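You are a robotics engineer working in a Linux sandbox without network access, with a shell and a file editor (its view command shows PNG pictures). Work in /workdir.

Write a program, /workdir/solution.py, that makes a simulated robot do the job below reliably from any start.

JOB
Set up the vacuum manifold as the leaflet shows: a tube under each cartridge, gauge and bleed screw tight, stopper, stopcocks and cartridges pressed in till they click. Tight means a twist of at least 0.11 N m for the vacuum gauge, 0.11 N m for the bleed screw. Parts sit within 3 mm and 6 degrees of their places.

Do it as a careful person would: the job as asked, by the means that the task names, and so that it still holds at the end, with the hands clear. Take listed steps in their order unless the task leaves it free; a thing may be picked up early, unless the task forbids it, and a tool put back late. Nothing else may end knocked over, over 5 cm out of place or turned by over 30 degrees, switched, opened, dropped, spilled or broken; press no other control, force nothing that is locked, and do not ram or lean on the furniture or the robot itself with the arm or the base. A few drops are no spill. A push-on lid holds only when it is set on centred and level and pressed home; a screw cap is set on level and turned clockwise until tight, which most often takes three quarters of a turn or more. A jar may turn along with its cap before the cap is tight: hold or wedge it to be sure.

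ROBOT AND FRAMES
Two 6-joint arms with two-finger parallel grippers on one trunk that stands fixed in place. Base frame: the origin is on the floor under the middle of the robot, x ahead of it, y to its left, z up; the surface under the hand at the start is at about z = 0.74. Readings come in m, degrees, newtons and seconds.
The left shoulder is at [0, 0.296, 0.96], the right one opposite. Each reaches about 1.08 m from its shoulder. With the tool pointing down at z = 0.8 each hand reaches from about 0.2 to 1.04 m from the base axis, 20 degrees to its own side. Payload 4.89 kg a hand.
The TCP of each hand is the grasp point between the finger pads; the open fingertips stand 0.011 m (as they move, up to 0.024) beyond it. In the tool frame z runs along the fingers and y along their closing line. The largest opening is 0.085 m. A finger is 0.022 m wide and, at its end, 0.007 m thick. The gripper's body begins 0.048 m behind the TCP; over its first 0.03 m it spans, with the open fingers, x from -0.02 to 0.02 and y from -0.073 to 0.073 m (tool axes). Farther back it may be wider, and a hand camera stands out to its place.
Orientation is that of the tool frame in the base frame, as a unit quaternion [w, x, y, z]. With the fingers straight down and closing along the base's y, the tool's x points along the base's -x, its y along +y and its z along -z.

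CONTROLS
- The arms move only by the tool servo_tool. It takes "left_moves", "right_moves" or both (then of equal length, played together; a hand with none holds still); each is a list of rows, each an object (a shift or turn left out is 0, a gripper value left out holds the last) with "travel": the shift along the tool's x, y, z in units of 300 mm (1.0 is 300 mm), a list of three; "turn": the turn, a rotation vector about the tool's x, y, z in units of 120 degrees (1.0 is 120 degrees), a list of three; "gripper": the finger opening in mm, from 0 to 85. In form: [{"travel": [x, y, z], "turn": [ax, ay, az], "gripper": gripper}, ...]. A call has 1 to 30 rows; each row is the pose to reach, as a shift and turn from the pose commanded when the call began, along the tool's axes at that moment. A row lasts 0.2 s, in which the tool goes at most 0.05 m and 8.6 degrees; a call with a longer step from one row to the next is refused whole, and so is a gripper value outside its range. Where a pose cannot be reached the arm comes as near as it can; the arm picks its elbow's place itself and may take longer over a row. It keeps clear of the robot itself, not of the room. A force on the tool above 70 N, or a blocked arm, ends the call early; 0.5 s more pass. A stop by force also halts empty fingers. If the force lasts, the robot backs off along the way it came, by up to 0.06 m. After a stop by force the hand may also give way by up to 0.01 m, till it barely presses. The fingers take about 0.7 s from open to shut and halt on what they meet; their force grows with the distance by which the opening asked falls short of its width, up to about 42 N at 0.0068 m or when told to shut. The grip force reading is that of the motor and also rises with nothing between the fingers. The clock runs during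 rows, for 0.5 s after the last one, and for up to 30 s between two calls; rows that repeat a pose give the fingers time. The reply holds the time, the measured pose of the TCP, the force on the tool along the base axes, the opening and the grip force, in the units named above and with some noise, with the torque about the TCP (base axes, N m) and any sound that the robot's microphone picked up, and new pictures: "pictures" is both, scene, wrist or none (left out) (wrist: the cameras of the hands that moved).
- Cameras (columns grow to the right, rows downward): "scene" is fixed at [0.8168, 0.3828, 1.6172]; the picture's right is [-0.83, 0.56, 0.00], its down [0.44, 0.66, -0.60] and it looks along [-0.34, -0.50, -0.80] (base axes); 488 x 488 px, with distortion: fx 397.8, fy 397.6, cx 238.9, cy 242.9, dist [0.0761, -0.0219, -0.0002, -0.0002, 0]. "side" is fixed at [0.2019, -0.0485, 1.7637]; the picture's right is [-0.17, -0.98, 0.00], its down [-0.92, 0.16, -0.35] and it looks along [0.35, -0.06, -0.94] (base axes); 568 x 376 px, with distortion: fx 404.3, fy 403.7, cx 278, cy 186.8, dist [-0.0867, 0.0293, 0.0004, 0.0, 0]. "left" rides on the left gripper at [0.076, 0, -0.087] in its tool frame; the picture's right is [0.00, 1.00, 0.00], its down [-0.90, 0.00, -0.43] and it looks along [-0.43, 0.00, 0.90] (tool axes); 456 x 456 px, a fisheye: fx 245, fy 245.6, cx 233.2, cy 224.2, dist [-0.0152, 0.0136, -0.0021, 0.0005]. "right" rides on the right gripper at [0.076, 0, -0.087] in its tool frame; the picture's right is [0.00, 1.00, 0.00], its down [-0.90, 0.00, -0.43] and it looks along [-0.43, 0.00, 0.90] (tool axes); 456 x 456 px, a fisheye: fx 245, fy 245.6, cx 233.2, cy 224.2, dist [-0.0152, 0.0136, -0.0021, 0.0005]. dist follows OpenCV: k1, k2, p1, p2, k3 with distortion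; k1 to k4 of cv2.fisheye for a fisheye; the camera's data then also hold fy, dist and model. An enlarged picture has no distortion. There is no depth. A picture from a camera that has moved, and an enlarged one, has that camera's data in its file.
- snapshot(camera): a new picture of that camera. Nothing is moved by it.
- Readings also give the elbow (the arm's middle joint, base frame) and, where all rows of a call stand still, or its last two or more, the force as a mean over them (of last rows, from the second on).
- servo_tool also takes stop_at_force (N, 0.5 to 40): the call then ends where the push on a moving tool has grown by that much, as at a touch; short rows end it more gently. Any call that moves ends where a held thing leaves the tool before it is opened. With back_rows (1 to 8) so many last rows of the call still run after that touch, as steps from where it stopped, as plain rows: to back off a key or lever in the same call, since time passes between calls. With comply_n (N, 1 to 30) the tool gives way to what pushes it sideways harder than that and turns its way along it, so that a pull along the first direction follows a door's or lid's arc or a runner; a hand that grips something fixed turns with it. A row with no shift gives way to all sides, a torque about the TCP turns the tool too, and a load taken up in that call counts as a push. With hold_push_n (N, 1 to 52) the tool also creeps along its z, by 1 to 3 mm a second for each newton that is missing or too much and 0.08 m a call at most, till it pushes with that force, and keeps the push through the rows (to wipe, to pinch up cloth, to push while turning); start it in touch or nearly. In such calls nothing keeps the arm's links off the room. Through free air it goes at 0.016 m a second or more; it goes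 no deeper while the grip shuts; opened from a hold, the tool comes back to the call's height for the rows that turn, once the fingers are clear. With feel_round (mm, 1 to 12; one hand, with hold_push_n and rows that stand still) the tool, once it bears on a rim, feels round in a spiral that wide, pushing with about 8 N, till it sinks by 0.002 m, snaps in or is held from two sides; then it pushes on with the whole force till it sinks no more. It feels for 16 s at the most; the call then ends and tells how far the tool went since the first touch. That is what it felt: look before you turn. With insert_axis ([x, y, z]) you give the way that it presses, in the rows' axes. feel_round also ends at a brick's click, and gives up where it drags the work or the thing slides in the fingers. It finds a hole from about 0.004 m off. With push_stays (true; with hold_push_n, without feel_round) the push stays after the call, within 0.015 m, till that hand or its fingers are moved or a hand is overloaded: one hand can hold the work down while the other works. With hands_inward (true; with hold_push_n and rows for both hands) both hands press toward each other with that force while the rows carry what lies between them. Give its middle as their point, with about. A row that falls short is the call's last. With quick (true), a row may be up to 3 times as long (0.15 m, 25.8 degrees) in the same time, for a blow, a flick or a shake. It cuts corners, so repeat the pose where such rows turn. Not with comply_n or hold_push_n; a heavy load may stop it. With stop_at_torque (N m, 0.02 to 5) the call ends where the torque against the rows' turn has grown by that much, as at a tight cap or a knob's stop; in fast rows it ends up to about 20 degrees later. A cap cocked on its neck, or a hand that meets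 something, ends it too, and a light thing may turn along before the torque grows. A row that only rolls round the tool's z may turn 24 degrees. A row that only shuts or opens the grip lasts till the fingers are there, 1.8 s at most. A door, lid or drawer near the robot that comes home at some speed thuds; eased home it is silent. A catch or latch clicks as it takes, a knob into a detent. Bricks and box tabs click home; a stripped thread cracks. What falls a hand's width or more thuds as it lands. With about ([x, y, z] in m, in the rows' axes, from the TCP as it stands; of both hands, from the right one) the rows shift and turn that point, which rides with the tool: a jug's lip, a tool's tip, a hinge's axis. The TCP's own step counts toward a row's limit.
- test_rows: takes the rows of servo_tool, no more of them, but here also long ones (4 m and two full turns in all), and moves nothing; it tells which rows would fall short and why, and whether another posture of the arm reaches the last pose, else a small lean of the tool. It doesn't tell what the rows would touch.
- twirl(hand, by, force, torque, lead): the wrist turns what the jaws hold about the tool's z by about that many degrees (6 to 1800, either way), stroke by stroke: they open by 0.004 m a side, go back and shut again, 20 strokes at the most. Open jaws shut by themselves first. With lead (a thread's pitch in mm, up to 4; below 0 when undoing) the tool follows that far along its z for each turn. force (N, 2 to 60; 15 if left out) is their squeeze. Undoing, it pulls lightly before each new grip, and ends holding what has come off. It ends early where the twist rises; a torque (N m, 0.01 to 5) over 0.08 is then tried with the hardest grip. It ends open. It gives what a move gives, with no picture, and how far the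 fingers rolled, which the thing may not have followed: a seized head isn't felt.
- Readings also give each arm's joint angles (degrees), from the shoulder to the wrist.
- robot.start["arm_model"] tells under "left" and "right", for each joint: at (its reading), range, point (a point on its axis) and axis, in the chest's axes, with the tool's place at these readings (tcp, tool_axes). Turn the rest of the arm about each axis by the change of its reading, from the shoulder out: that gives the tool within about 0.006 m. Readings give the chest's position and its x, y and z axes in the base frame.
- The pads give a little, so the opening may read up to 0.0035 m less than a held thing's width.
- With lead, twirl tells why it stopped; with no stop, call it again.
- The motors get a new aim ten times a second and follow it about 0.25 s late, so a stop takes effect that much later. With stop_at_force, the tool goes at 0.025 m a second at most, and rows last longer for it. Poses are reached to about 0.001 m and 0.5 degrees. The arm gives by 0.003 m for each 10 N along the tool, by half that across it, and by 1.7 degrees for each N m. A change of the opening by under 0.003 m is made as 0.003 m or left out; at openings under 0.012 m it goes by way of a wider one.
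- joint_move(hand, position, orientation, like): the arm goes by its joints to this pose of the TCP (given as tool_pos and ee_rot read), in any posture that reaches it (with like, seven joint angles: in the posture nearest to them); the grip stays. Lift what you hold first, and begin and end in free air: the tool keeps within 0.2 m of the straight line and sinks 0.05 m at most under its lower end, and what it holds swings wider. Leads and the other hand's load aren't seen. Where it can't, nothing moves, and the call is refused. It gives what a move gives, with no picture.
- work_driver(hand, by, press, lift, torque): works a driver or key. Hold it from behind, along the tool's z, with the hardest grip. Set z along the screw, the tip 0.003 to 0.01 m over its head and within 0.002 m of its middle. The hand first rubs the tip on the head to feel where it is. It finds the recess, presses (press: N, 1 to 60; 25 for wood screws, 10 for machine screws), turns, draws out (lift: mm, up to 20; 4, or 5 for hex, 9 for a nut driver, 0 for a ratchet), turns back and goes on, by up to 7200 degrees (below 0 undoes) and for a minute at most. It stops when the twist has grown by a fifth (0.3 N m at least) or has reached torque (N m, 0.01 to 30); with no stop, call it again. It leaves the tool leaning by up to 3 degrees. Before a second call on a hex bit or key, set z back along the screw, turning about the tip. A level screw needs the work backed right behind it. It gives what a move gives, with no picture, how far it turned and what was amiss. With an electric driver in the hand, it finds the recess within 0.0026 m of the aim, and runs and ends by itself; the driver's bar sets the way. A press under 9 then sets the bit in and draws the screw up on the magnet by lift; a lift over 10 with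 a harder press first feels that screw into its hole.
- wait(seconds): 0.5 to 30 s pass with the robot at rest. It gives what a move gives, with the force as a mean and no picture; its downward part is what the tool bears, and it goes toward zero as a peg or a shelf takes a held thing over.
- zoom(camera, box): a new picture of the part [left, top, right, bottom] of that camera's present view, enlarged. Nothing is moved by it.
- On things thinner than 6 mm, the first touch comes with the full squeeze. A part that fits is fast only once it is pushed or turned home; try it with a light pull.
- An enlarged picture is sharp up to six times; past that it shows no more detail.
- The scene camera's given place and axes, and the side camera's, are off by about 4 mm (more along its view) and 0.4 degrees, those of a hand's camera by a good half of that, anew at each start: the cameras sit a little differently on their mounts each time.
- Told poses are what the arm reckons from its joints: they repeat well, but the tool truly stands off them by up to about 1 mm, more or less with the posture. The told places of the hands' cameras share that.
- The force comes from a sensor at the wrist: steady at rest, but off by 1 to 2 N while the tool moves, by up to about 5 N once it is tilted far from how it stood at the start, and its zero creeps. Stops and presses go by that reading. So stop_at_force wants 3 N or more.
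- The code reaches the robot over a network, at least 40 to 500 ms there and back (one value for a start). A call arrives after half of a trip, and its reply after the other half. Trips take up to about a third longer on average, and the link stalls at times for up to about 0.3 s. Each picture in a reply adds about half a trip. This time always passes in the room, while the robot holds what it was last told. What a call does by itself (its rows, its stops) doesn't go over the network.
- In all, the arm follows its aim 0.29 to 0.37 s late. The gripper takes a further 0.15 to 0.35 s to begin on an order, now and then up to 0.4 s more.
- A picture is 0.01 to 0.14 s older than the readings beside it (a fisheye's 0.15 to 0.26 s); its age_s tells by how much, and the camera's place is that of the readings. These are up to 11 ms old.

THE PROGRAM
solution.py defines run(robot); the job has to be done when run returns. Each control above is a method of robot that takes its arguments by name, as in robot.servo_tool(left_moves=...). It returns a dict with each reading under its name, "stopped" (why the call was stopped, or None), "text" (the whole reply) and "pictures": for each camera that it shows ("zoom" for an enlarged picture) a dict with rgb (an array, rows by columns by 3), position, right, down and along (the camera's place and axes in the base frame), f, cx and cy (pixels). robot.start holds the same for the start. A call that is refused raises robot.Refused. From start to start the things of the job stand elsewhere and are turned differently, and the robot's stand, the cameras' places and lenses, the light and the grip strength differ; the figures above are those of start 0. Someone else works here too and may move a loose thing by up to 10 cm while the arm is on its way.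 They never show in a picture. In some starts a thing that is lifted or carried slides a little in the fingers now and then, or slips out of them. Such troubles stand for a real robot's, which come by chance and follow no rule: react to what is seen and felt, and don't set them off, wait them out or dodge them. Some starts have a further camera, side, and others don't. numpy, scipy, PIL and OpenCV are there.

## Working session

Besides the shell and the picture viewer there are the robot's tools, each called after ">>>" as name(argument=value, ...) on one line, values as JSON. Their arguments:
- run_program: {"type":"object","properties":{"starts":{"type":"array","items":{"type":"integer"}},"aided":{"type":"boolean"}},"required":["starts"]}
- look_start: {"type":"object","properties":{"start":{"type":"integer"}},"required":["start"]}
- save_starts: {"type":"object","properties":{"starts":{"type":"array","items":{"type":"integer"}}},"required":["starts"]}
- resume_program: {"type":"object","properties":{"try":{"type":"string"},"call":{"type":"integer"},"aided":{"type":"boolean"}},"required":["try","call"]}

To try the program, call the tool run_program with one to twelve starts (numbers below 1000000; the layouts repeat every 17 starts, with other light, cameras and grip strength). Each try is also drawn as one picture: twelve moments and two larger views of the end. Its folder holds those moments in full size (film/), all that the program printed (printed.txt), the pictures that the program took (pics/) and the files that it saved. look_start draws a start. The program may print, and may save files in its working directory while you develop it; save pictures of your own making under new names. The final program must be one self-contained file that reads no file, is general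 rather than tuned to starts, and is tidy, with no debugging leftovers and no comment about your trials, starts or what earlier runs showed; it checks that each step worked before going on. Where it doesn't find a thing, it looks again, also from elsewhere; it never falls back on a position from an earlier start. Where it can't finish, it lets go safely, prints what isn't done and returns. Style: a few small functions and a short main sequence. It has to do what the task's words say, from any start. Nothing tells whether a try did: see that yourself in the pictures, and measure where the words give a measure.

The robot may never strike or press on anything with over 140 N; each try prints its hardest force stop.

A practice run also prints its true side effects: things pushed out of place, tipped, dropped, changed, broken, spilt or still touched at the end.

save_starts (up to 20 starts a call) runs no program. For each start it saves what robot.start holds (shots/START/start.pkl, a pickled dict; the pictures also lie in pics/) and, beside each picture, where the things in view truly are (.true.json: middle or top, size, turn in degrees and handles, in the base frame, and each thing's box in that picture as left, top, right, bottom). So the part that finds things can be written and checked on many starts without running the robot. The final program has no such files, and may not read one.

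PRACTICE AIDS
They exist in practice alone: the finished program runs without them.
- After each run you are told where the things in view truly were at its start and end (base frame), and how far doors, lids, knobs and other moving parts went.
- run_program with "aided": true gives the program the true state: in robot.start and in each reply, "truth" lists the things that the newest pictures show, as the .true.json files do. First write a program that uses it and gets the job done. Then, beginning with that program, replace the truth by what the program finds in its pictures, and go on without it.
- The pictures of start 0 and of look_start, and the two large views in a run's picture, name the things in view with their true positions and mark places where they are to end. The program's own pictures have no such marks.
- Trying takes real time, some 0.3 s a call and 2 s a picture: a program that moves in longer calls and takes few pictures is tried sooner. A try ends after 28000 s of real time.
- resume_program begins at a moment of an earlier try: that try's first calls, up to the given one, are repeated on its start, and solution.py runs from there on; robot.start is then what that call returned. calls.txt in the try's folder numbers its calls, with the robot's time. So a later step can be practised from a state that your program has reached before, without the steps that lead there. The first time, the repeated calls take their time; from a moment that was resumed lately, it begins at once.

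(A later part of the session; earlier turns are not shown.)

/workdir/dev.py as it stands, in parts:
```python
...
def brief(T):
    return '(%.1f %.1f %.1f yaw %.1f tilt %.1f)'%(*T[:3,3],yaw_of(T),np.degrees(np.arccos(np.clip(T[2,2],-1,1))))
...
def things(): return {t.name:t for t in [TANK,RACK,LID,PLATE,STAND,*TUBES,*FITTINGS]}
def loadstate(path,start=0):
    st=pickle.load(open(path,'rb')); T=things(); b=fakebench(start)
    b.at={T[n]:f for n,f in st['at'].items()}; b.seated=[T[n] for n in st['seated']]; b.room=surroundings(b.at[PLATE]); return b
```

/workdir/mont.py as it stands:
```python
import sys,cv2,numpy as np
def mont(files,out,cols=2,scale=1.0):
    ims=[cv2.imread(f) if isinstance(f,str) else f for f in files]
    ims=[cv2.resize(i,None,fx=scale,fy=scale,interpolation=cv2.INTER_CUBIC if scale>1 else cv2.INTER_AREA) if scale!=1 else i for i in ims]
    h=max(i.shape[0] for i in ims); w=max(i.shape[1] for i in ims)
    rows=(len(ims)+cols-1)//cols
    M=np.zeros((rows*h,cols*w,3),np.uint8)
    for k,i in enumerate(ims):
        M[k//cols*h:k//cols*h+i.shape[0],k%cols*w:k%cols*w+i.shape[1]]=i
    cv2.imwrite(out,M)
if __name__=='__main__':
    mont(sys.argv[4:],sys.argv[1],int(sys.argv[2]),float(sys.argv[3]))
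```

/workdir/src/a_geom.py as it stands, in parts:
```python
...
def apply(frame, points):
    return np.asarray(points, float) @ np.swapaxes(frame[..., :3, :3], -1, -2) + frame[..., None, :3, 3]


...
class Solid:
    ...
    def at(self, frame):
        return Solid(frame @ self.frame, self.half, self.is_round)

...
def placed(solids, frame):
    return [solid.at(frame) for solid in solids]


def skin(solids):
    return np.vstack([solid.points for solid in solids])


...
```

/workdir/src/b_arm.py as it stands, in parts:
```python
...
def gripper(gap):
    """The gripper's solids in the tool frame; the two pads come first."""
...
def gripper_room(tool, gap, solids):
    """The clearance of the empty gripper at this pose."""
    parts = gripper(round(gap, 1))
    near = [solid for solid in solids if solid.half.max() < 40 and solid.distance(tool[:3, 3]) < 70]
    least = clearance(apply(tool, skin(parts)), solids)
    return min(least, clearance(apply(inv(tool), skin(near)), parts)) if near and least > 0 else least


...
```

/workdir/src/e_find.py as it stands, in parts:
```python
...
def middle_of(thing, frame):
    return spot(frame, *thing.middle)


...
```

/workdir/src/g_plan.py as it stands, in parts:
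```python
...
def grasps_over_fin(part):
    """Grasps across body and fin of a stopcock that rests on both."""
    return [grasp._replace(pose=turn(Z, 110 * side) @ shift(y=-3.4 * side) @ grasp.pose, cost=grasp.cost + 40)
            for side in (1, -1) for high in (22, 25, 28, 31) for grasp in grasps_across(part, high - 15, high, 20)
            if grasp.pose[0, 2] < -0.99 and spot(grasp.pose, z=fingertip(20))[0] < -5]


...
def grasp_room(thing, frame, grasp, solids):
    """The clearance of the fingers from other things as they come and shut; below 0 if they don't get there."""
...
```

```bash
cd /workdir && cat t_plan.py; cat t_parts.py; cat ed.py fits.py; N=1 ./lg 021_start0; python3 - <<'E'
from dev import *
b=loadstate('runs/020_start0/state_red_stopcock.pkl')
for t,f in b.at.items(): print(t.name,brief(f), middle_of(t,f))
E
```

```text
from dev import *
import dev
dev.note=lambda *a:print('   ',*a)
b=fakebench(0)
b.at[PLATE]=flat(636,-307,740,0); b.room=surroundings(b.at[PLATE])
b.at[TANK]=flat(616,-15,740,-92); b.at[RACK]=flat(723,-24,740,-91); b.at[LID]=flat(498,-24,740,-87); b.at[STAND]=flat(620,200,740,0)
for t,x in zip(TUBES,TUBE_SEATS): b.at[t]=b.at[STAND]@shift(x,0,4)
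def ly(x,y,z,yaw,roll=0): return flat(x,y,z,yaw)@turn(Y,89.5)@turn(Z,roll)
P={'red cartridge':ly(441,-419,747.5,79),'yellow stopcock':ly(400.8,-144.6,746.5,-70,70),'green cartridge':ly(497,-236.7,747.5,9),'blue stopcock':ly(559.7,-453.9,746.5,-7,70),
'purple cartridge':ly(534.8,-382.9,747.5,-35),'gauge':flat(436,-281.5,740,0),'stopper':ly(498.7,-337,746.5,99.8),'red stopcock':ly(770.5,-333.3,746.5,162,-70),'bleed screw':flat(676,-430,740,0),
'green stopcock':ly(728,-429,746.5,-46,70),'blue cartridge':ly(700.7,-194,747.5,-40),'purple stopcock':ly(681,-234,746.5,90,70),'yellow cartridge':ly(805.8,-143,747.5,71)}
T=things()
for n,f in P.items(): b.at[T[n]]=f
for t in [RACK,*TUBES,LID,*FITTINGS]:
    t0=time.time()
    try:
        h,g=choose_grasp(b,t)
        if g.use=='pass':
            g2,f=meeting(b,h,t,inv(g.pose),g.width); print('      meet',brief(f@g.pose),brief(f@g2.pose),g2.width)
        else: g2=g; h=h.other
        if g.use!='shift': print('      put',brief(placement(b,h.other,t,inv(g2.pose),g2.opening)))
    except Trouble as e: print(e)
    print(t.name,'%.1fs'%(time.time()-t0))
    b.at[t]=b.seat_of(t); b.seated.append(t)
from dev import *
import dev
paths=sys.argv[1:]
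table=[box((0,1500),(-900,900),(600,740))]
ims=[]
for p in paths:
    v=loadview(p); v.hand_solids=[]; t0=time.time()
    res=[]
    for paint in [*HUES,'white','black']:
        for pt in blobs(v,paint,table):
            best=[]
            for part in FITTINGS:
                if paint in part.paints and (paint!='white' or part is GAUGE):
                    sc,f=sight_part(v,part,pt); best.append((sc,part,f))
            best.sort(key=lambda b:-b[0])
            if best[0][0]>0: print(paint,pt[:2].round(),' | '.join('%s %.2f'%(b[1].name,b[0]) for b in best[:2]),brief(best[0][2])); res.append(best[0])
    print(p,'%.1fs'%(time.time()-t0))
    ims.append(draw(v,[(b[1],b[2],(255,0,255) if b[0]>.55 else (0,0,255)) for b in res],2,.7))
sheet('v/a.png',ims,2)
def sub(p,a,b):
    p='/workdir/'+p
    s=open(p).read(); assert s.count(a)==1,(p,a,s.count(a)); open(p,'w').write(s.replace(a,b))
def between(p,a,b,new):
    "replace from the start of a up to (not including) b"
    p='/workdir/'+p
    s=open(p).read(); assert s.count(a)==1,(p,a,s.count(a)); i=s.index(a); j=s.index(b,i+1) if b else len(s)
    open(p,'w').write(s[:i]+new+s[j:])
"""python3 fits.py run n1 n2 ... : draws the fits whose first view number is >= n1 ..., or a range a-b"""
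from dev import *
run='runs/'+sys.argv[1]; V={v.n:v for v in runviews(run)}; T=things()
F=[]; f=open(run+'/fits.pkl','rb')
while True:
    try: F.append(pickle.load(f))
    except EOFError: break
want=[]
for a in sys.argv[2:]:
    if '-' in a: lo,hi=map(int,a.split('-')); want+=[n for n in V if lo<=n<=hi]
    else: want.append(int(a))
ims=[]
for n in want:
    v=V[n]; items=[(T[r['thing']],r['frame']) for r in F if n in r['views']]
    im=draw(v,items,1.0 if len(want)>6 else 1.3,.75); cv2.putText(im,str(n),(5,20),0,.7,(0,255,255),2); ims.append(im)
sheet('v/a.png',ims,4 if len(ims)>6 else min(3,len(ims)))
## ===== red stopcock call 297 t 0.00
## TROUBLE no grasp reaches the red stopcock
## TROUBLE no grasp reaches the red stopcock
## TROUBLE no grasp reaches the red stopcock
parts plate (635.2 -306.8 740.0 yaw -0.1 tilt 0.0) [ 635.16 -306.79  752.  ]
tank (614.5 -16.7 742.1 yaw -92.0 tilt 0.0) [614.5  -16.73 746.09]
tube stand (559.7 199.4 740.0 yaw -3.6 tilt 0.0) [559.74 199.35 819.  ]
rack (615.5 -17.3 750.0 yaw -92.0 tilt 0.0) [615.53 -17.26 794.98]
tube 1 (618.0 52.7 754.5 yaw -92.0 tilt 0.0) [617.98  52.7  791.98]
tube 2 (617.0 24.7 754.5 yaw -92.0 tilt 0.0) [617.    24.71 791.98]
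tube 3 (616.0 -3.3 754.5 yaw -92.0 tilt 0.0) [616.02  -3.27 791.98]
tube 4 (615.0 -31.3 754.5 yaw -92.0 tilt 0.0) [615.04 -31.25 791.98]
tube 5 (614.1 -59.2 754.5 yaw -92.0 tilt 0.0) [614.06 -59.24 791.98]
lid (616.4 -14.4 830.6 yaw -91.6 tilt 0.0) [616.38 -14.35 860.59]
red stopcock (771.1 -332.1 744.5 yaw -107.9 tilt 87.6) [ 754.39 -327.13  745.25]
yellow cartridge (805.1 -140.8 746.5 yaw -106.8 tilt 92.9) [ 816.5  -106.21  744.67]
green cartridge (497.8 -234.4 746.4 yaw 9.5 tilt 87.7) [ 533.89 -228.97  747.91]
green stopcock (728.7 -429.0 745.8 yaw 43.8 tilt 90.7) [ 740.74 -441.65  745.56]
blue stopcock (559.0 -452.2 746.5 yaw 83.7 tilt 89.4) [ 576.36 -454.05  746.71]
blue cartridge (700.6 -196.5 740.2 yaw -40.9 tilt 87.1) [ 727.83 -220.66  741.99]
purple cartridge (534.5 -381.0 749.3 yaw 144.1 tilt 90.6) [ 564.62 -401.55  748.97]
purple stopcock (682.4 -232.8 745.5 yaw 0.4 tilt 88.3) [ 682.69 -215.29  745.98]
red cartridge (440.3 -417.3 746.6 yaw 77.7 tilt 83.6) [ 448.81 -382.02  750.65]
yellow stopcock (400.4 -143.1 745.2 yaw 19.1 tilt 89.8) [ 406.2  -159.65  745.22]
gauge (619.7 104.6 846.6 yaw -91.6 tilt 0.0) [619.75 104.6  864.69]
bleed screw (613.0 -133.3 846.6 yaw -91.6 tilt 0.0) [ 613.01 -133.3   862.09]
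stopper (614.4 -84.3 851.6 yaw -91.6 tilt 0.0) [614.4  -84.32 864.09]
```

View /workdir/runs/021_start0/film.png

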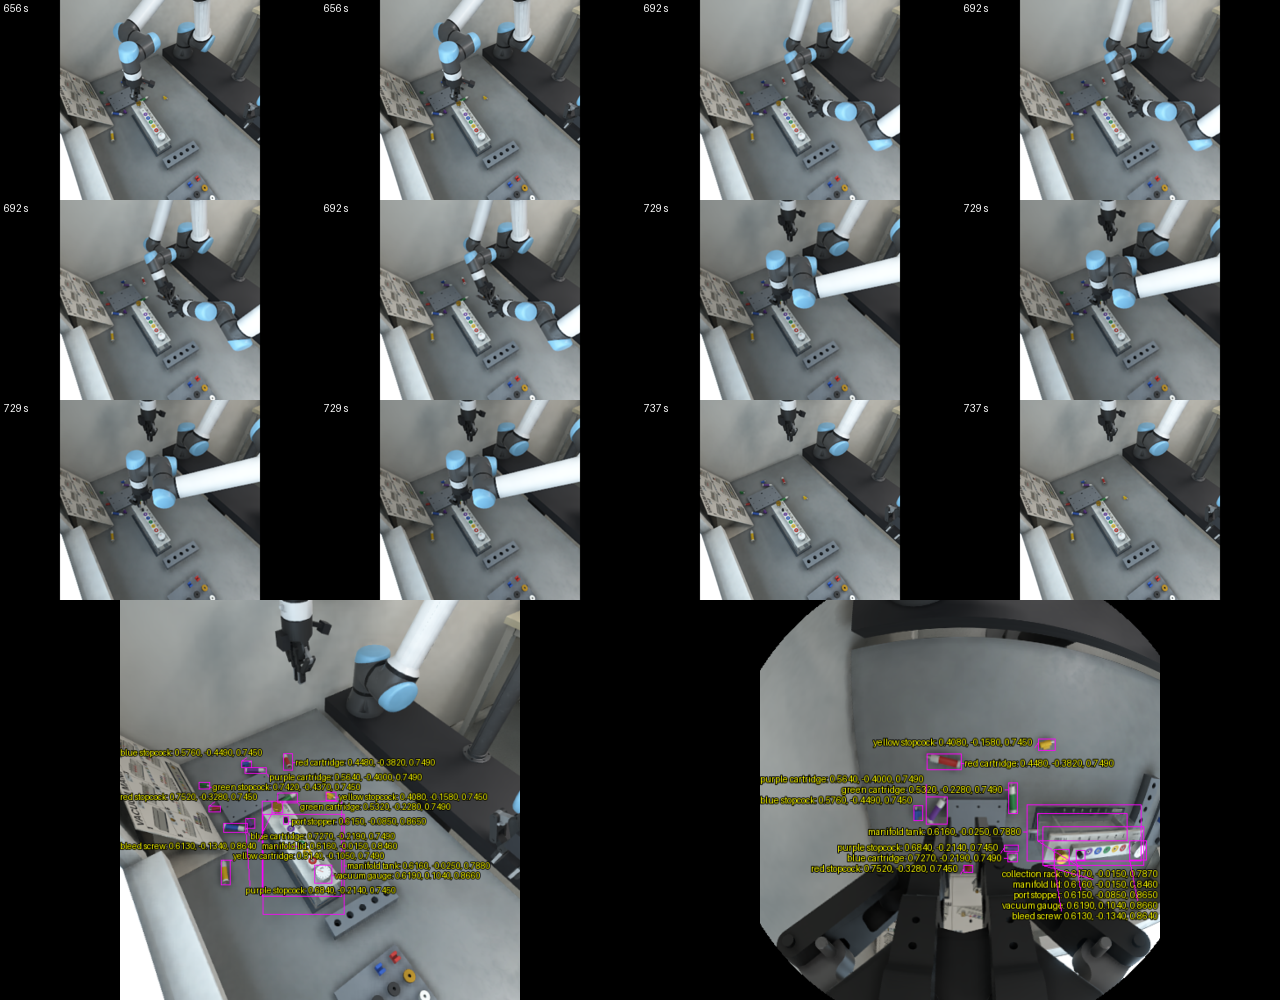

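```bash
cd /workdir && python3 - <<'E'
from dev import *
b=loadstate('runs/020_start0/state_red_stopcock.pkl')
T=things(); t=T['red stopcock']; f=b.at[t]
print(f.round(2))
print(apply(f,skin(t.solids))[:,2].min(), [apply(f,s.points)[:,2].min() for s in t.solids])
G=grasps_over_fin(t); print(len(G))
solids=b.solids(without=t,level=738)
for g in G:
    tool=f@g.pose
    if tool[2,2]<-.6: print(brief(tool), apply(tool, skin(gripper(round(g.width, 1))[:4]))[:, 2].min().round(1), grasp_room(t,f,g,solids[1:]), gripper_room(tool,g.width+1,placed(t.solids,f)))
E
```

```text
[[  -0.27   -0.09   -0.96  771.14]
 [  -0.85   -0.45    0.29 -332.15]
 [  -0.45    0.89    0.04  744.51]
 [   0.      0.      0.      1.  ]]
737.096282641878 [np.float64(742.3631278562947), np.float64(738.4039320320119), np.float64(737.096282641878)]
160
(759.7 -334.6 763.0 yaw 163.3 tilt 172.5) 736.6 -1 0.5301093327388973
(757.8 -334.1 763.1 yaw 163.3 tilt 172.5) 736.7 1.5493324944356104 0.5301093327389239
(755.9 -333.5 763.1 yaw 163.3 tilt 172.5) 736.7 3.2492894826506884 0.5301093327389239
(754.0 -332.9 763.2 yaw 163.3 tilt 172.5) 736.8 4.96016197555101 0.5301093327389239
(752.1 -332.3 763.3 yaw 163.3 tilt 172.5) 736.9 5.067300662530812 0.5301093327389239
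(759.7 -334.4 761.5 yaw 163.3 tilt 172.5) 735.1 -1 0.5301093327388617
(757.8 -333.9 761.6 yaw 163.3 tilt 172.5) 735.2 0.8120167084929832 0.530109332738876
(755.9 -333.3 761.7 yaw 163.3 tilt 172.5) 735.2 2.617813052086465 0.530109332738876
(754.0 -332.7 761.7 yaw 163.3 tilt 172.5) 735.3 4.512903329670105 0.530109332738876
(752.1 -332.1 761.8 yaw 163.3 tilt 172.5) 735.4 5.059557417162779 0.5301093327389026
(759.7 -333.9 757.5 yaw 163.3 tilt 172.5) 731.1 0.1770714110840217 0.5301093327389097
(757.8 -333.3 757.6 yaw 163.3 tilt 172.5) 731.2 1.8770283992990997 0.5301093327388955
(755.9 -332.8 757.7 yaw 163.3 tilt 172.5) 731.3 3.5769853875140214 0.530109332738883
(753.9 -332.2 757.8 yaw 163.3 tilt 172.5) 731.4 5.276942375729043 0.530109332738883
(752.0 -331.6 757.9 yaw 163.3 tilt 172.5) 731.5 5.048372729408712 0.530109332738883
(759.7 -333.4 753.6 yaw 163.3 tilt 172.5) 727.1 -0.8879402797219385 0.5301093327388902
(757.8 -332.8 753.6 yaw 163.3 tilt 172.5) 727.2 0.8120167084929832 0.5301093327388635
(755.8 -332.3 753.7 yaw 163.3 tilt 172.5) 727.3 2.6178130520864875 0.5301093327389168
(753.9 -331.7 753.8 yaw 163.3 tilt 172.5) 727.4 4.512903329670105 0.5301093327389168
(752.0 -331.1 753.9 yaw 163.3 tilt 172.5) 727.5 5.050093450601622 0.530109332738931
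(756.8 -333.8 763.1 yaw 163.3 tilt 172.5) 736.7 2.3993109885431707 0.530109332738883
(754.9 -333.2 763.2 yaw 163.3 tilt 172.5) 736.8 4.099267976758192 0.5301093327388973
(753.0 -332.6 763.3 yaw 163.3 tilt 172.5) 736.9 5.850213139805067 0.5301093327388973
(751.1 -332.1 763.4 yaw 163.3 tilt 172.5) 736.9 4.109581891644908 0.5301093327388688
(749.2 -331.5 763.4 yaw 163.3 tilt 172.5) 737.0 2.1941443498728432 0.5301093327388688
(756.8 -333.6 761.6 yaw 163.3 tilt 172.5) 735.2 1.6879770944604442 0.5301093327389026
(754.9 -333.0 761.7 yaw 163.3 tilt 172.5) 735.3 3.5625770316138348 0.5301093327388884
(753.0 -332.4 761.8 yaw 163.3 tilt 172.5) 735.4 5.4658914411072335 0.5301093327389026
(751.1 -331.9 761.9 yaw 163.3 tilt 172.5) 735.5 4.101838646276747 0.530109332738876
(749.2 -331.3 761.9 yaw 163.3 tilt 172.5) 735.5 2.1864011045046823 0.530109332738876
(756.8 -333.1 757.6 yaw 163.3 tilt 172.5) 731.2 2.7270068934066174 0.530109332738883
(754.9 -332.5 757.7 yaw 163.3 tilt 172.5) 731.3 4.426963881621539 0.5301093327389097
(753.0 -331.9 757.8 yaw 163.3 tilt 172.5) 731.4 6.006091500294744 0.5301093327389097
(751.1 -331.3 757.9 yaw 163.3 tilt 172.5) 731.5 4.0906539585226795 0.5301093327389097
(749.2 -330.8 758.0 yaw 163.3 tilt 172.5) 731.6 2.175216416750615 0.5301093327389381
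(756.8 -332.5 753.7 yaw 163.3 tilt 172.5) 727.3 1.6879770944604442 0.5301093327388902
(754.9 -332.0 753.8 yaw 163.3 tilt 172.5) 727.4 3.5625770316138348 0.5301093327388902
(753.0 -331.4 753.8 yaw 163.3 tilt 172.5) 727.4 5.4658914411072335 0.5301093327388902
(751.1 -330.8 753.9 yaw 163.3 tilt 172.5) 727.5 4.0923746797156895 0.5301093327388635
(749.1 -330.2 754.0 yaw 163.3 tilt 172.5) 727.6 2.1769371379436393 0.5301093327388902
(754.0 -332.9 763.2 yaw 163.3 tilt 172.5) 736.8 4.96016197555101 0.5301093327389239
(752.1 -332.3 763.3 yaw 163.3 tilt 172.5) 736.9 5.067300662530926 0.5301093327388973
(750.1 -331.8 763.4 yaw 163.3 tilt 172.5) 737.0 3.151863120758861 0.5301093327388973
(748.2 -331.2 763.5 yaw 163.3 tilt 172.5) 737.1 1.2364255789867968 0.5301093327388973
(746.3 -330.6 763.6 yaw 163.3 tilt 172.5) 737.2 -1 0.5301093327389186
(754.0 -332.7 761.7 yaw 163.3 tilt 172.5) 735.3 4.512903329670105 0.530109332738876
(752.1 -332.1 761.8 yaw 163.3 tilt 172.5) 735.4 5.059557417162779 0.5301093327389026
(750.1 -331.6 761.9 yaw 163.3 tilt 172.5) 735.5 3.1441198753907145 0.5301093327389026
(748.2 -331.0 762.0 yaw 163.3 tilt 172.5) 735.6 1.2286823336186643 0.5301093327389026
(746.3 -330.4 762.1 yaw 163.3 tilt 172.5) 735.7 -1 0.5301093327389523
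(753.9 -332.2 757.8 yaw 163.3 tilt 172.5) 731.4 5.276942375729043 0.530109332738883
(752.0 -331.6 757.9 yaw 163.3 tilt 172.5) 731.5 5.048372729408712 0.530109332738883
(750.1 -331.1 757.9 yaw 163.3 tilt 172.5) 731.5 3.1329351876366616 0.530109332738883
(748.2 -330.5 758.0 yaw 163.3 tilt 172.5) 731.6 1.2174976458647109 0.5301093327388564
(746.3 -329.9 758.1 yaw 163.3 tilt 172.5) 731.7 -1 0.5301093327389044
(753.9 -331.7 753.8 yaw 163.3 tilt 172.5) 727.4 4.512903329670105 0.5301093327389168
(752.0 -331.1 753.9 yaw 163.3 tilt 172.5) 727.5 5.050093450601736 0.5301093327388902
(750.1 -330.5 754.0 yaw 163.3 tilt 172.5) 727.6 3.1346559088296715 0.5301093327388902
(748.2 -330.0 754.1 yaw 163.3 tilt 172.5) 727.7 1.219218367057607 0.5301093327389168
(746.3 -329.4 754.1 yaw 163.3 tilt 172.5) 727.7 -1 0.5301093327389381
(751.1 -332.1 763.4 yaw 163.3 tilt 172.5) 736.9 4.109581891644908 0.5301093327388688
(749.2 -331.5 763.4 yaw 163.3 tilt 172.5) 737.0 2.1941443498728432 0.5301093327388688
(747.3 -330.9 763.5 yaw 163.3 tilt 172.5) 737.1 0.27870680810077886 0.5301093327388902
(745.4 -330.3 763.6 yaw 163.3 tilt 172.5) 737.2 -1 0.5301093327389186
(743.4 -329.8 763.7 yaw 163.3 tilt 172.5) 737.3 -1 0.5301093327389044
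(751.1 -331.9 761.9 yaw 163.3 tilt 172.5) 735.5 4.101838646276747 0.530109332738876
(749.2 -331.3 761.9 yaw 163.3 tilt 172.5) 735.5 2.1864011045046823 0.530109332738876
(747.3 -330.7 762.0 yaw 163.3 tilt 172.5) 735.6 0.2709635627326179 0.5301093327389239
(745.4 -330.1 762.1 yaw 163.3 tilt 172.5) 735.7 -1 0.5301093327389239
(743.4 -329.6 762.2 yaw 163.3 tilt 172.5) 735.8 -1 0.5301093327388973
(751.1 -331.3 757.9 yaw 163.3 tilt 172.5) 731.5 4.0906539585226795 0.5301093327389097
(749.2 -330.8 758.0 yaw 163.3 tilt 172.5) 731.6 2.175216416750615 0.5301093327389381
(747.2 -330.2 758.1 yaw 163.3 tilt 172.5) 731.7 0.2597788749786645 0.530109332738931
(745.3 -329.6 758.2 yaw 163.3 tilt 172.5) 731.7 -1 0.530109332738931
(743.4 -329.0 758.2 yaw 163.3 tilt 172.5) 731.8 -1 0.530109332738931
(751.1 -330.8 753.9 yaw 163.3 tilt 172.5) 727.5 4.0923746797156895 0.5301093327388635
(749.1 -330.2 754.0 yaw 163.3 tilt 172.5) 727.6 2.1769371379436393 0.5301093327388902
(747.2 -329.7 754.1 yaw 163.3 tilt 172.5) 727.7 0.2614995961715749 0.5301093327389257
(745.3 -329.1 754.2 yaw 163.3 tilt 172.5) 727.8 -1 0.5301093327389115
(743.4 -328.5 754.3 yaw 163.3 tilt 172.5) 727.9 -1 0.5301093327389381
```

```bash
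cd /workdir && grep -h -B2 -A1 "slipped" runs/*/log.txt | grep -v zoom | cut -c1-330 | head -40; grep -h "## held" runs/01[4-9]*/log.txt runs/02*/log.txt | awk '{print $3,$4,$5}' | sort | tr '\n' ';' | cut -c1-1500
```

```text
142 289.4s l servo moves=13 -> (674.7 0.6 960.3 yaw -92.9 tilt 179.5) gap 0.0 F[ 0.8  0.8 -0.4] T[-0.09  0.13  0.  ] stopped in row 7 (left hand): the held thing left the tool; the commanded pose is now the measured one heard: thud | stopped in row 7 (left hand): the held thing left the tool; the commanded pose is now the measur
## TROUBLE the left arm was stopped on its way
## TROUBLE the tube 5 slipped from the fingers
143 291.3s l servo moves=4 -> (674.7 69.7 927.8 yaw -89.9 tilt 176.1) gap 85.1 F[0.7 1.3 0.3] T[-0.17  0.08 -0.01]  
--
25 40.5s l servo moves=3 -> (724.8 78.0 829.5 yaw 178.5 tilt 179.7) gap 5.9 F[ 0.8  0.2 -1.8] T[ 0.15  0.12 -0.01]  
26 42.1s l servo moves=6 -> (724.6 77.8 874.8 yaw 178.6 tilt 179.8) gap 0.0 F[0.1 0.1 0.2] T[-0.01  0.   -0.02] stopped in row 6 (left hand): the held thing left the tool; the commanded pose is now the measured one stopped in row 6 (left hand): the held thing left the tool; the commanded pose is now the measured one
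## TROUBLE the rack slipped from the fingers
27 44.3s l servo moves=7 -> (781.9 11.5 1030.7 yaw -150.0 tilt 176.1) gap 85.1 F[ 0.3 -0.1  0.7] T[0.02 0.05 0.  ]  
--
158 239.6s l servo moves=3 -> (497.5 -23.3 793.4 yaw -87.2 tilt 179.8) gap 26.0 F[ 0.4  0.6 -2.8] T[-0.08  0.06  0.  ]  
159 240.7s l servo moves=5 -> (497.3 -23.7 838.6 yaw -87.2 tilt 179.6) gap 0.0 F[0.4 0.3 0.3] T[-0.04  0.08  0.  ] stopped in row 4 (left hand): the held thing left the tool; the commanded pose is now the measured one stopped in row 4 (left hand): the held thing left the tool; the commanded pose is now the measured one
## TROUBLE the lid slipped from the fingers
160 242.8s l servo moves=7 -> (497.0 45.6 1016.7 yaw -90.0 tilt 176.2) gap 85.1 F[0.3 0.  0.1] T[ 0.    0.02 -0.02]  
--
26 51.8s l servo moves=11 -> (705.0 80.9 942.6 yaw 1.3 tilt 164.6) gap 0.0 F[ 1.  -0.1  0.1] T[ 0.03  0.16 -0.02] stopped in row 9 (left hand): the held thing left the tool; the commanded pose is now the measured one head pan, tilt: [-10.8, 41.0] | stopped in row 9 (left hand): the held thing left the tool; the commanded pose is
## TROUBLE the left arm was stopped on its way
## TROUBLE the rack slipped from the fingers
27 54.2s l servo moves=8 -> (653.0 -54.3 1099.5 yaw 30.0 tilt 175.7) gap 84.8 F[0.3 0.1 0. ] T[ 0.    0.04 -0.03]  head pan, tilt: [-10.8, 41.0]
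--
310 791.0s r servo moves=3 -> (524.1 -183.7 798.7 yaw 135.1 tilt 178.3) gap 26.0 F[ 0.2  0.1 -0.8] T[ 0.    0.03 -0.01]  
311 792.5s r servo moves=5 -> (524.5 -184.0 844.2 yaw 135.1 tilt 178.3) gap 0.0 F[ 0.3 -0.1  0.2] T[0.03 0.03 0.  ] stopped in row 5 (right hand): the held thing left the tool; the commanded pose is now the measured one stopped in row 5 (right hand): the held thing left the tool; the commanded pose is now the measured one
## TROUBLE the bleed screw slipped from the fingers
312 794.3s r servo moves=5 -> (559.1 -244.8 928.4 yaw 120.3 tilt 175.9) gap 85.3 F[0.2 0.3 0.3] T[-0.05  0.03 -0.01]  
bleed screw 0.69;gauge 0.53 d[-0.7;gauge 0.62 d[1.2;gauge 0.66 d[1.5;gauge 0.70 d[-0.1;lid 0.78 d[-0.3;lid 0.81 d[0.0;rack 0.81 d[-0.4;rack 0.81 d[0.2;rack 0.82 d[-0.3;stopper 0.51 d[-0.0;stopper 0.53 d[0.3;stopper 0.54 d[-0.0;stopper 0.57 d[1.1;stopper 0.60 d[0.3;stopper 0.61 d[0.6;stopper 0.65 d[0.2;stopper 0.65 d[1.1;stopper 0.67 d[0.0;stopper 0.69 d[0.1;stopper 0.70 d[0.0;stopper 0.72 d[-0.0;stopper 0.72 d[-0.0;stopper 0.72 d[-0.0;tube 1 0.53;tube 1 0.55;tube 2 0.60;tube 2 0.65;tube 3 0.63;tube 3 0.64;tube 4 0.58;tube 4 0.62;tube 5 0.56;tube 5 0.61;
```

```bash
cd /workdir && grep -h -i "left the\|leaves\|slip" runs/*/log.txt | grep -v "^##" | cut -c1-420 | head; N=1 ./lg 014_start0 "" 80 150
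```

```text
142 289.4s l servo moves=13 -> (674.7 0.6 960.3 yaw -92.9 tilt 179.5) gap 0.0 F[ 0.8  0.8 -0.4] T[-0.09  0.13  0.  ] stopped in row 7 (left hand): the held thing left the tool; the commanded pose is now the measured one heard: thud | stopped in row 7 (left hand): the held thing left the tool; the commanded pose is now the measured one
26 42.1s l servo moves=6 -> (724.6 77.8 874.8 yaw 178.6 tilt 179.8) gap 0.0 F[0.1 0.1 0.2] T[-0.01  0.   -0.02] stopped in row 6 (left hand): the held thing left the tool; the commanded pose is now the measured one stopped in row 6 (left hand): the held thing left the tool; the commanded pose is now the measured one
159 240.7s l servo moves=5 -> (497.3 -23.7 838.6 yaw -87.2 tilt 179.6) gap 0.0 F[0.4 0.3 0.3] T[-0.04  0.08  0.  ] stopped in row 4 (left hand): the held thing left the tool; the commanded pose is now the measured one stopped in row 4 (left hand): the held thing left the tool; the commanded pose is now the measured one
26 51.8s l servo moves=11 -> (705.0 80.9 942.6 yaw 1.3 tilt 164.6) gap 0.0 F[ 1.  -0.1  0.1] T[ 0.03  0.16 -0.02] stopped in row 9 (left hand): the held thing left the tool; the commanded pose is now the measured one head pan, tilt: [-10.8, 41.0] | stopped in row 9 (left hand): the held thing left the tool; the commanded pose is now the measured one
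311 792.5s r servo moves=5 -> (524.5 -184.0 844.2 yaw 135.1 tilt 178.3) gap 0.0 F[ 0.3 -0.1  0.2] T[0.03 0.03 0.  ] stopped in row 5 (right hand): the held thing left the tool; the commanded pose is now the measured one stopped in row 5 (right hand): the held thing left the tool; the commanded pose is now the measured one
296 751.6s l servo moves=18 -> (609.9 74.0 1010.7 yaw -116.7 tilt 179.6) gap 0.0 F[ 1.1 -0.9  1. ] T[0.15 0.14 0.  ] stopped in row 5 (left hand): the held thing left the tool; the commanded pose is now the measured one heard: pop, thud | stopped in row 5 (left hand): the held thing left the tool; the commanded pose is now the measured one
## mount [ 76.13 -0.04 -86.97] 0.80
## mount [ 74.69 0.72 -84.42] 0.77
## sight parts plate 0.96 (639.1 -307.3 747.9 -0.1 0.0)
## sight tank 0.65 (619.3 -17.4 746.6 -91.6 0.0)
## sight rack 0.92 (723.5 -25.0 742.5 88.6 0.0)
## sight lid 0.80 (498.0 -25.0 739.6 -87.6 0.0)
## sight tube stand 0.31 (606.7 119.4 741.2 95.9 0.0)
## sight tube stand 0.49 (561.4 197.6 737.6 176.5 0.0)
## sight tube stand 0.47 (596.4 198.0 738.2 176.5 0.0)
## sight tube stand 0.51 (559.9 199.4 738.9 -3.6 0.0)
## ===== rack call 17 t 28.60
## plan rack left seat w 6 room 49.18 (725.8 75.8 817.2 178.6 180.0)
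## measure rack [(0.82)] (722.2 -23.4 738.3 88.6 0.0) was (723.4 -25.2 740.0 88.6 0.0)
## plan rack left seat w 6 room 48.11 (724.8 77.5 815.4 178.6 180.0)
## TROUBLE the rack slipped from the fingers
## sight rack 0.90 (721.8 -21.9 740.9 86.8 0.0)
## plan rack left seat w 6 room 50.13 (727.5 79.0 817.2 176.8 180.0)
## measure rack [(0.81)] (722.0 -22.0 738.4 86.8 0.0) was (721.8 -21.9 740.0 86.8 0.0)
## plan rack left seat w 6 room 50.35 (727.7 78.8 815.6 176.8 180.0)
## carrier tank 0.70 (615.5 -13.2 739.5 -91.8 0.0) d[-4.6 -1.9 -0.5 | 0.0 0.0 -0.1]
## held rack 0.81 d[-0.4 -0.6 1.9 | 0.5 0.1 -0.1]
## set in rack 1.21
## seated rack 0.80 d[-0.5 -1.1 -1.1 | -0.0 0.0 -0.0]
## ===== tube 1 call 50 t 72.80
## plan tube 1 left seat w 16 room 22.31 (483.9 204.1 823.2 176.4 180.0)
## measure tube 1 [(0.63)] (483.4 203.7 744.2 -3.6 0.4) was (483.9 204.1 744.0 -3.6 0.0)
## plan tube 1 left seat w 16 room 22.90 (482.9 203.7 823.4 176.4 179.6)
## carrier rack 0.87 (616.5 -14.3 749.1 -91.8 0.0) d[0.6 -0.0 1.7 | -0.0 -0.0 0.0]
## held tube 1 0.55 d[-0.0 0.3 -0.4 | -0.1 0.3 0.0]
## set in tube 1 -0.41
## seated tube 1 0.50 d[-0.1 -0.1 0.3 | 0.1 -0.3 -0.0]
## ===== tube 2 call 70 t 105.00
## plan tube 2 left seat w 16 room 2.90 (521.8 201.7 823.2 -93.6 180.0)
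## measure tube 2 [(0.58)] (521.5 201.1 743.3 -3.6 0.7) was (521.8 201.7 744.0 -3.6 0.0)
## plan tube 2 left seat w 16 room 3.11 (521.5 200.2 822.5 -93.6 179.3)
## carrier rack 0.78 (616.9 -14.6 747.8 -92.0 0.0) d[0.3 0.4 -1.2 | -0.0 -0.0 -0.3]
## held tube 2 0.60 d[0.0 -0.6 -0.2 | 0.3 0.5 0.0]
## set in tube 2 0.20
## seated tube 2 0.49 d[0.2 0.3 0.9 | 0.7 0.1 -0.0]
## ===== tube 3 call 90 t 135.70
## plan tube 3 left seat w 16 room 2.90 (559.7 199.4 823.2 -93.6 180.0)
## measure tube 3 [(0.6)] (559.5 199.1 743.6 -3.6 0.7) was (559.7 199.4 744.0 -3.6 0.0)
## plan tube 3 left seat w 16 room 2.98 (559.6 198.2 822.8 -93.6 179.3)
## carrier rack 0.83 (616.5 -14.5 749.6 -91.8 0.0) d[-0.1 -0.4 1.8 | -0.0 0.0 0.3]
## held tube 3 0.63 d[0.1 -0.0 -0.3 | -0.1 0.3 -0.0]
## set in tube 3 -1.29
## seated tube 3 0.48 d[0.0 -0.3 -0.3 | 0.2 0.4 -0.0]
## ===== tube 4 call 110 t 166.70
## plan tube 4 left seat w 16 room 2.90 (597.7 197.0 823.2 -93.6 180.0)
## measure tube 4 [(0.59)] (597.3 196.9 743.8 -3.6 0.8) was (597.7 197.0 744.0 -3.6 0.0)
## plan tube 4 left seat w 16 room 3.27 (597.2 195.8 822.9 -93.6 179.2)
## carrier rack 0.77 (616.9 -15.0 749.3 -91.8 0.0) d[0.5 0.4 -0.3 | 0.0 -0.0 -0.0]
## held tube 4 0.62 d[-0.0 0.2 -0.4 | -0.2 0.7 0.0]
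## set in tube 4 -1.06
## seated tube 4 0.51 d[-0.7 0.1 0.1 | 0.4 0.2 0.0]
## ===== tube 5 call 130 t 197.00
## plan tube 5 left seat w 16 room 27.58 (635.6 194.6 823.2 -93.6 180.0)
## measure tube 5 [(0.56)] (635.1 195.2 743.0 -3.6 1.0) was (635.6 194.6 744.0 -3.6 0.0)
## plan tube 5 left seat w 16 room 26.31 (635.3 193.8 822.2 -93.6 179.0)
## carrier rack 0.73 (616.9 -15.0 749.5 -91.9 0.0) d[-0.0 0.1 0.2 | -0.0 -0.0 -0.0]
## held tube 5 0.61 d[0.0 0.1 -0.2 | -0.4 0.8 -0.0]
## set in tube 5 -1.71
## seated tube 5 0.50 d[0.3 0.2 -0.2 | 0.9 0.1 -0.0]
## ===== lid call 150 t 228.60
## plan lid left seat w 26 room 9.65 (498.2 -25.0 780.3 -87.6 180.0)
## measure lid [(0.89)] (497.4 -23.7 739.0 -87.5 0.0) was (498.2 -25.0 740.0 -87.6 0.0)
## plan lid left seat w 26 room 10.48 (497.4 -23.7 779.2 -87.5 180.0)
## TROUBLE the lid slipped from the fingers
## sight lid 0.88 (490.7 -23.6 738.3 -87.1 0.0)
## plan lid left seat w 26 room 17.01 (490.8 -23.6 780.3 -87.1 180.0)
## measure lid [(0.89)] (491.6 -23.8 739.0 -87.1 0.0) was (490.8 -23.6 740.0 -87.1 0.0)
## plan lid left seat w 26 room 16.23 (491.6 -23.8 779.2 -87.1 180.0)
## carrier tank 0.51 (614.5 -16.5 741.5 -92.1 0.0) d[2.1 -1.3 -0.1 | -0.0 0.0 -0.2]
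## held lid 0.78 d[-0.3 0.3 0.3 | 0.1 -0.1 0.2]
## set in lid 1.11
## seated lid 0.88 d[-2.4 1.8 -2.5 | -0.0 0.0 0.4]
## ===== gauge call 183 t 270.90
## plan gauge right seat w 40 room 20.61 (436.8 -284.1 778.9 176.7 154.9)
## measure gauge [(0.44), (0.39)] (442.3 -273.7 732.4 -81.4 10.8) was (433.0 -264.8 736.9 -79.9 25.1)
## TROUBLE the gauge is not where it was
```

```bash
cd /workdir && grep -l "tube 5 slipped" runs/*/log.txt; R=$(grep -l "tube 5 slipped" runs/*/log.txt | head -1 | cut -d/ -f2); ./lg $R "tube 5 slipped" 30 170; ls runs/$R/pics | tail -12; ls runs/$R/film
```

```text
runs/010_start5/log.txt
## TROUBLE the tube 5 slipped from the fingers
143 291.3s l n4 -> (674.7 69.7 927.8 -89.9 176.1) gap 85.1 F[0.7 1.3 0.3] 
145 299.1s l n6 -> (734.9 74.0 1056.8 -89.9 176.1) gap 85.1 F[ 0.7 0.5 -0.1] 
147 312.6s l n9 -> (485.8 74.1 1056.8 -89.9 176.1) gap 85.1 F[0.5 0.8 0.3] 
149 331.1s l n10 -> (737.1 263.4 1055.4 -89.9 175.8) gap 85.1 F[0.3 1. 0. ] 
151 338.9s l n14 -> (400.2 341.0 1099.8 179.7 179.8) gap 85.1 F[1.3 1.2 0.1] 
152 342.6s r n13 -> (805.3 -195.4 1056.2 -179.7 175.9) gap 85.1 F[-0.3 0.1 -0.5] 
154 361.7s r n13 -> (399.6 -338.0 1099.7 179.8 179.8) gap 85.1 F[ 0.1 -0.2 0.4] 
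155 364.4s l n8 -> (554.5 194.4 1056.4 179.8 176.2) gap 85.1 F[0.7 0.9 0. ] 
157 373.4s l n8 -> (400.3 339.5 1100.9 -179.8 179.7) gap 85.1 F[ 1.3 0.7 -0.3] 
158 376.1s r n8 -> (555.8 -195.8 1057.3 179.8 176.1) gap 85.1 F[-0.6 -0.4 -0.4] 
## plan tube 5 right pass w 16 room 3.89 (458.1 -235.7 766.6 115.7 174.4)
160 400.6s r n11 -> (455.9 -232.2 811.4 116.1 174.5) gap 36.5 F[ 0.1 -0.1 0. ] 
162 403.2s r n4 -> (482.8 -216.8 826.6 115.8 174.1) gap 36.5 F[-0.2 -0.1 -0.5] 
## measure tube 5 [(0.36), (0.48)] (479.3 -270.2 748.2 124.0 89.3) was (475.4 -271.5 739.0 118.3 80.6)
## plan tube 5 right pass w 16 room 2.58 (462.5 -237.5 769.8 117.1 179.3)
164 407.1s r n4 -> (462.7 -238.5 815.0 116.7 179.3) gap 26.2 F[-0.2 -0.1 -0.1] 
165 409.8s r n8 saf=8 -> (462.3 -237.5 777.5 117.1 179.4) gap 26.2 F[-0.2 0. 0.1] 
166 412.0s r n6 saf=6 -> (462.5 -237.8 769.2 117.1 178.8) gap 26.2 F[-0.4 -0.6 -0.5] 
167 414.1s r n2 -> (462.5 -237.8 769.3 117.1 178.8) gap 15.6 F[-0.3 -0.3 -0.3] 
168 416.6s r n7 -> (462.3 -237.3 809.8 117.1 178.8) gap 15.6 F[-0.1 0.1 -1. ] 
169 418.8s r n6 -> (462.8 -238.3 855.1 117.1 178.8) gap 15.6 F[ 0.1 0. -1.1] 
## held tube 5 0.38 d[-0.6 0.4 -0.3 | -0.0 -0.1 0.0]
171 422.9s r n10 -> (438.1 -55.6 854.4 90.7 134.7) gap 15.6 F[-1.5 -1.9 -0.8] 
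## held tube 5 0.39 d[0.1 0.1 -1.2 | 0.6 -0.3 -0.0]
173 427.8s l n14 -> (483.7 165.4 976.3 78.8 154.6) gap 38.0 F[0.8 1.7 0.7] 
174 431.4s l n13 -> (437.6 31.5 910.7 0.7 134.2) gap 38.0 F[1.6 2.3 1.3] 
176 433.9s l n4 -> (436.9 20.6 941.8 0.9 134.6) gap 38.0 F[ 1.1 2.1 -0.1] 
## offered tube 5 0.41 d[-4.4 3.9 -5.2 | 1.1 2.8 0.1]
178 436.6s l n4 -> (435.6 18.2 894.6 -0.2 131.5) gap 28.1 F[1.4 2.3 1.2] 
242_zoom.json
242_zoom.png
243_zoom.json
243_zoom.png
245_zoom.json
245_zoom.png
248_zoom.json
248_zoom.png
249_zoom.json
249_zoom.png
251_zoom.json
251_zoom.png
00_0s.png
01_29s.png
02_53s.png
03_73s.png
04_99s.png
05_127s.png
06_159s.png
07_202s.png
08_250s.png
09_299s.png
10_423s.png
11_525s.png
```

```bash
cd /workdir && N=1 S=1 ./lg 010_start5 "tube 5 slipped" 60 130 | grep -i "tube\|TROUBLE\|====" ; ls runs/010_start5/pics | grep png | tr '\n' ' ' | cut -c1-1200; python3 - <<'E'
import cv2,glob,numpy as np
fs=sorted(glob.glob('/workdir/runs/010_start5/pics/*_zoom.png'))
ns=[int(f.split('/')[-1][:3]) for f in fs]
sel=[f for f,n in zip(fs,ns) if 143<=n<=165]
print(sel)
ims=[cv2.resize(cv2.imread(f),(448,448)) for f in sel][:9]
out=np.zeros((448*3,448*3,3),np.uint8)
for i,im in enumerate(ims): out[i//3*448:i//3*448+448,i%3*448:i%3*448+448]=im
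cv2.imwrite('/workdir/v/a.png',out)
E
```

```text
## TROUBLE the tube 5 slipped from the fingers
## sight tube 5 0.57 slant 0.01 (641.4 -39.4 743.3 -10.1 84.3)
## sight tube 5 0.63 slant 0.15 (708.6 168.9 781.7 20.6 95.7)
## sight tube 5 0.55 slant 0.18 (467.5 -154.1 742.9 1.2 64.9)
## sight tube 5 0.58 slant 0.00 (640.8 -37.2 746.9 170.1 93.5)
## sight tube 5 0.49 slant 0.06 (637.9 137.5 818.0 -89.6 80.2)
## sight tube 5 0.51 slant 0.22 (431.7 -12.9 811.0 179.5 123.2)
## sight tube 5 0.55 slant 0.17 (485.3 -288.7 748.6 100.6 56.4)
## sight tube 5 0.58 slant 0.13 (462.1 -244.1 743.3 99.8 49.4)
## sight tube 5 0.58 slant 0.07 (560.5 -155.8 746.7 178.0 70.2)
## sight tube 5 0.57 slant 0.13 (717.6 9.9 747.4 68.2 90.4)
## sight tube 5 0.54 slant 0.08 (610.1 156.6 770.4 82.8 104.3)
## sight tube 5 0.56 slant 0.30 (108.6 126.2 753.2 -80.8 92.9)
## sight tube 5 0.51 slant 0.28 (784.7 272.4 780.6 113.2 95.0)
## sight tube 5 0.43 slant 0.28 (131.1 241.4 738.6 -20.8 79.2)
000_left.png 000_right.png 000_scene.png 000_side.png 003_zoom.png 007_zoom.png 010_zoom.png 012_zoom.png 015_zoom.png 019_zoom.png 022_zoom.png 023_zoom.png 026_zoom.png 028_zoom.png 030_zoom.png 041_zoom.png 042_zoom.png 044_zoom.png 045_zoom.png 056_zoom.png 057_zoom.png 060_zoom.png 062_zoom.png 073_zoom.png 074_zoom.png 075_zoom.png 086_zoom.png 088_zoom.png 090_zoom.png 101_zoom.png 102_zoom.png 103_zoom.png 111_zoom.png 114_zoom.png 116_zoom.png 125_zoom.png 127_zoom.png 128_zoom.png 137_zoom.png 140_zoom.png 142_zoom.png 151_zoom.png 152_zoom.png 153_zoom.png 163_zoom.png 165_zoom.png 167_zoom.png 177_zoom.png 180_zoom.png 182_zoom.png 185_zoom.png 188_zoom.png 192_zoom.png 195_zoom.png 198_zoom.png 200_zoom.png 207_zoom.png 210_zoom.png 213_zoom.png 215_zoom.png 226_zoom.png 227_zoom.png 230_zoom.png 235_zoom.png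 236_zoom.png 238_zoom.png 242_zoom.png 243_zoom.png 245_zoom.png 248_zoom.png 249_zoom.png 251_zoom.png 
['/workdir/runs/010_start5/pics/151_zoom.png', '/workdir/runs/010_start5/pics/152_zoom.png', '/workdir/runs/010_start5/pics/153_zoom.png', '/workdir/runs/010_start5/pics/163_zoom.png', '/workdir/runs/010_start5/pics/165_zoom.png']
```

View /workdir/v/a.png

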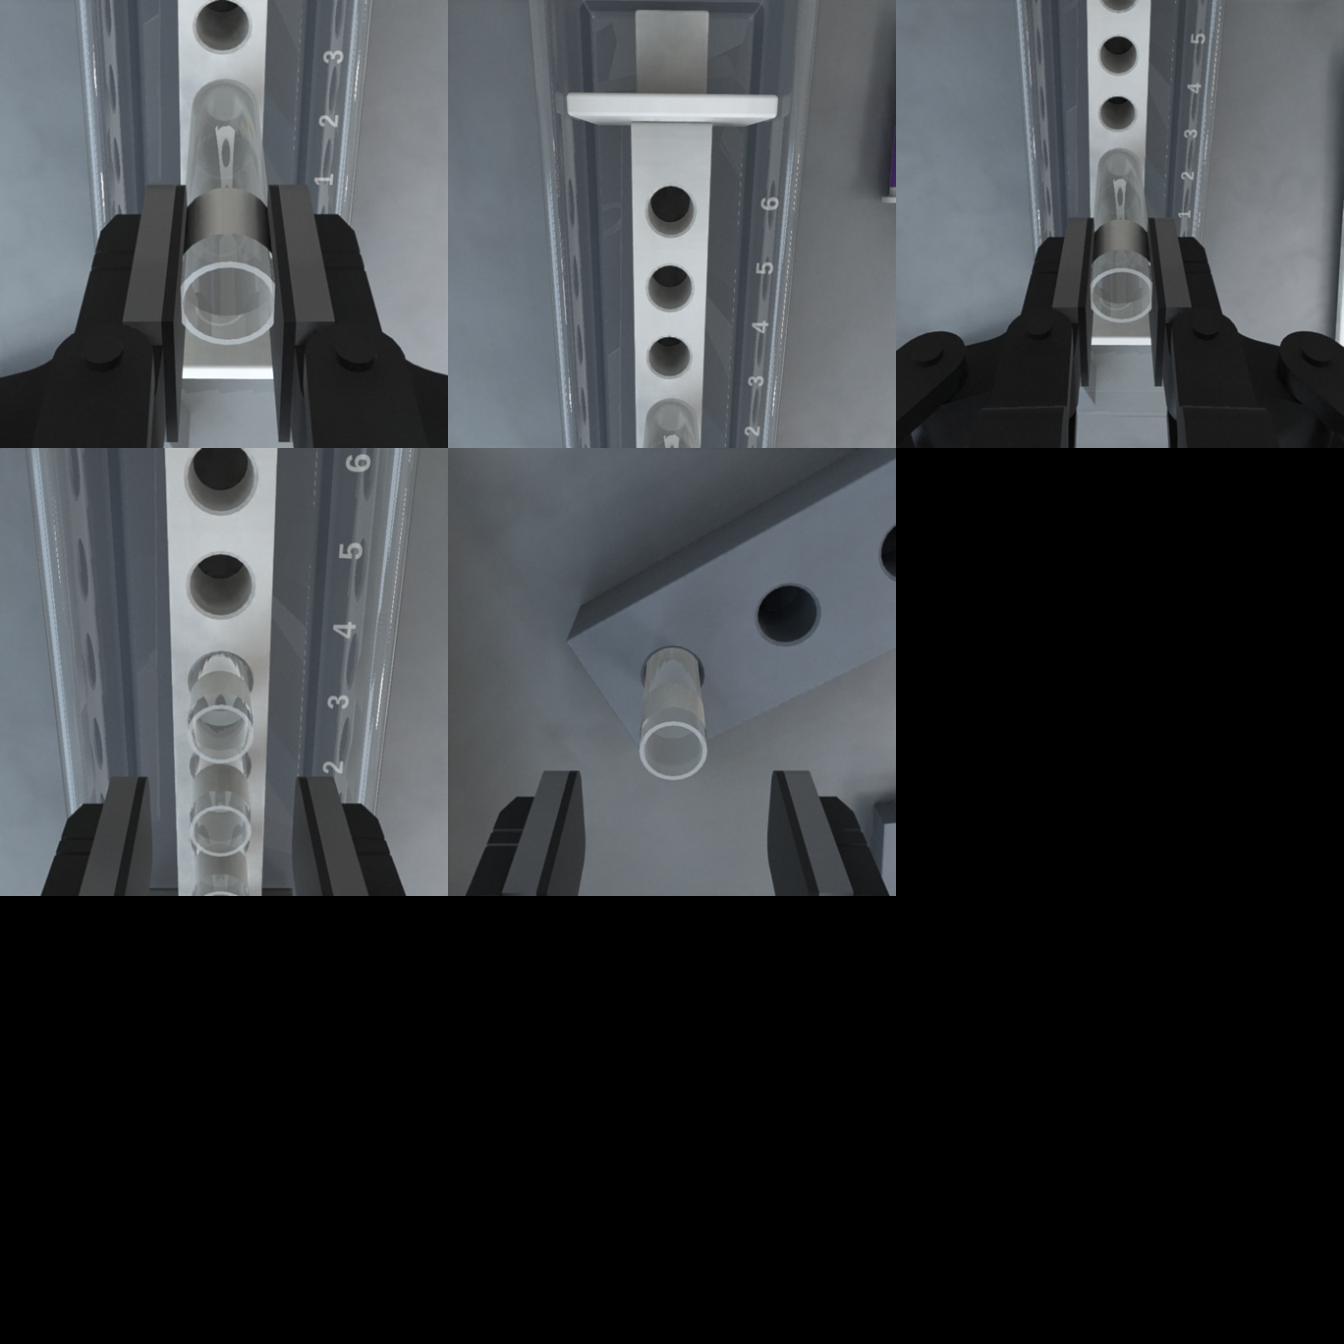

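```bash
cd /workdir && python3 - <<'E'
import cv2,glob,numpy as np
sel=['/workdir/runs/010_start5/pics/%03d_zoom.png'%n for n in (185,188,192,200,210,213)]
ims=[cv2.imread(f) for f in sel]; print(ims[0].shape)
ims=[cv2.resize(i,(448,448)) for i in ims]
out=np.zeros((448*2,448*3,3),np.uint8)
for i,im in enumerate(ims): out[i//3*448:i//3*448+448,i%3*448:i%3*448+448]=im
cv2.imwrite('/workdir/v/a.png',out)
E
```

```text
(456, 456, 3)
```

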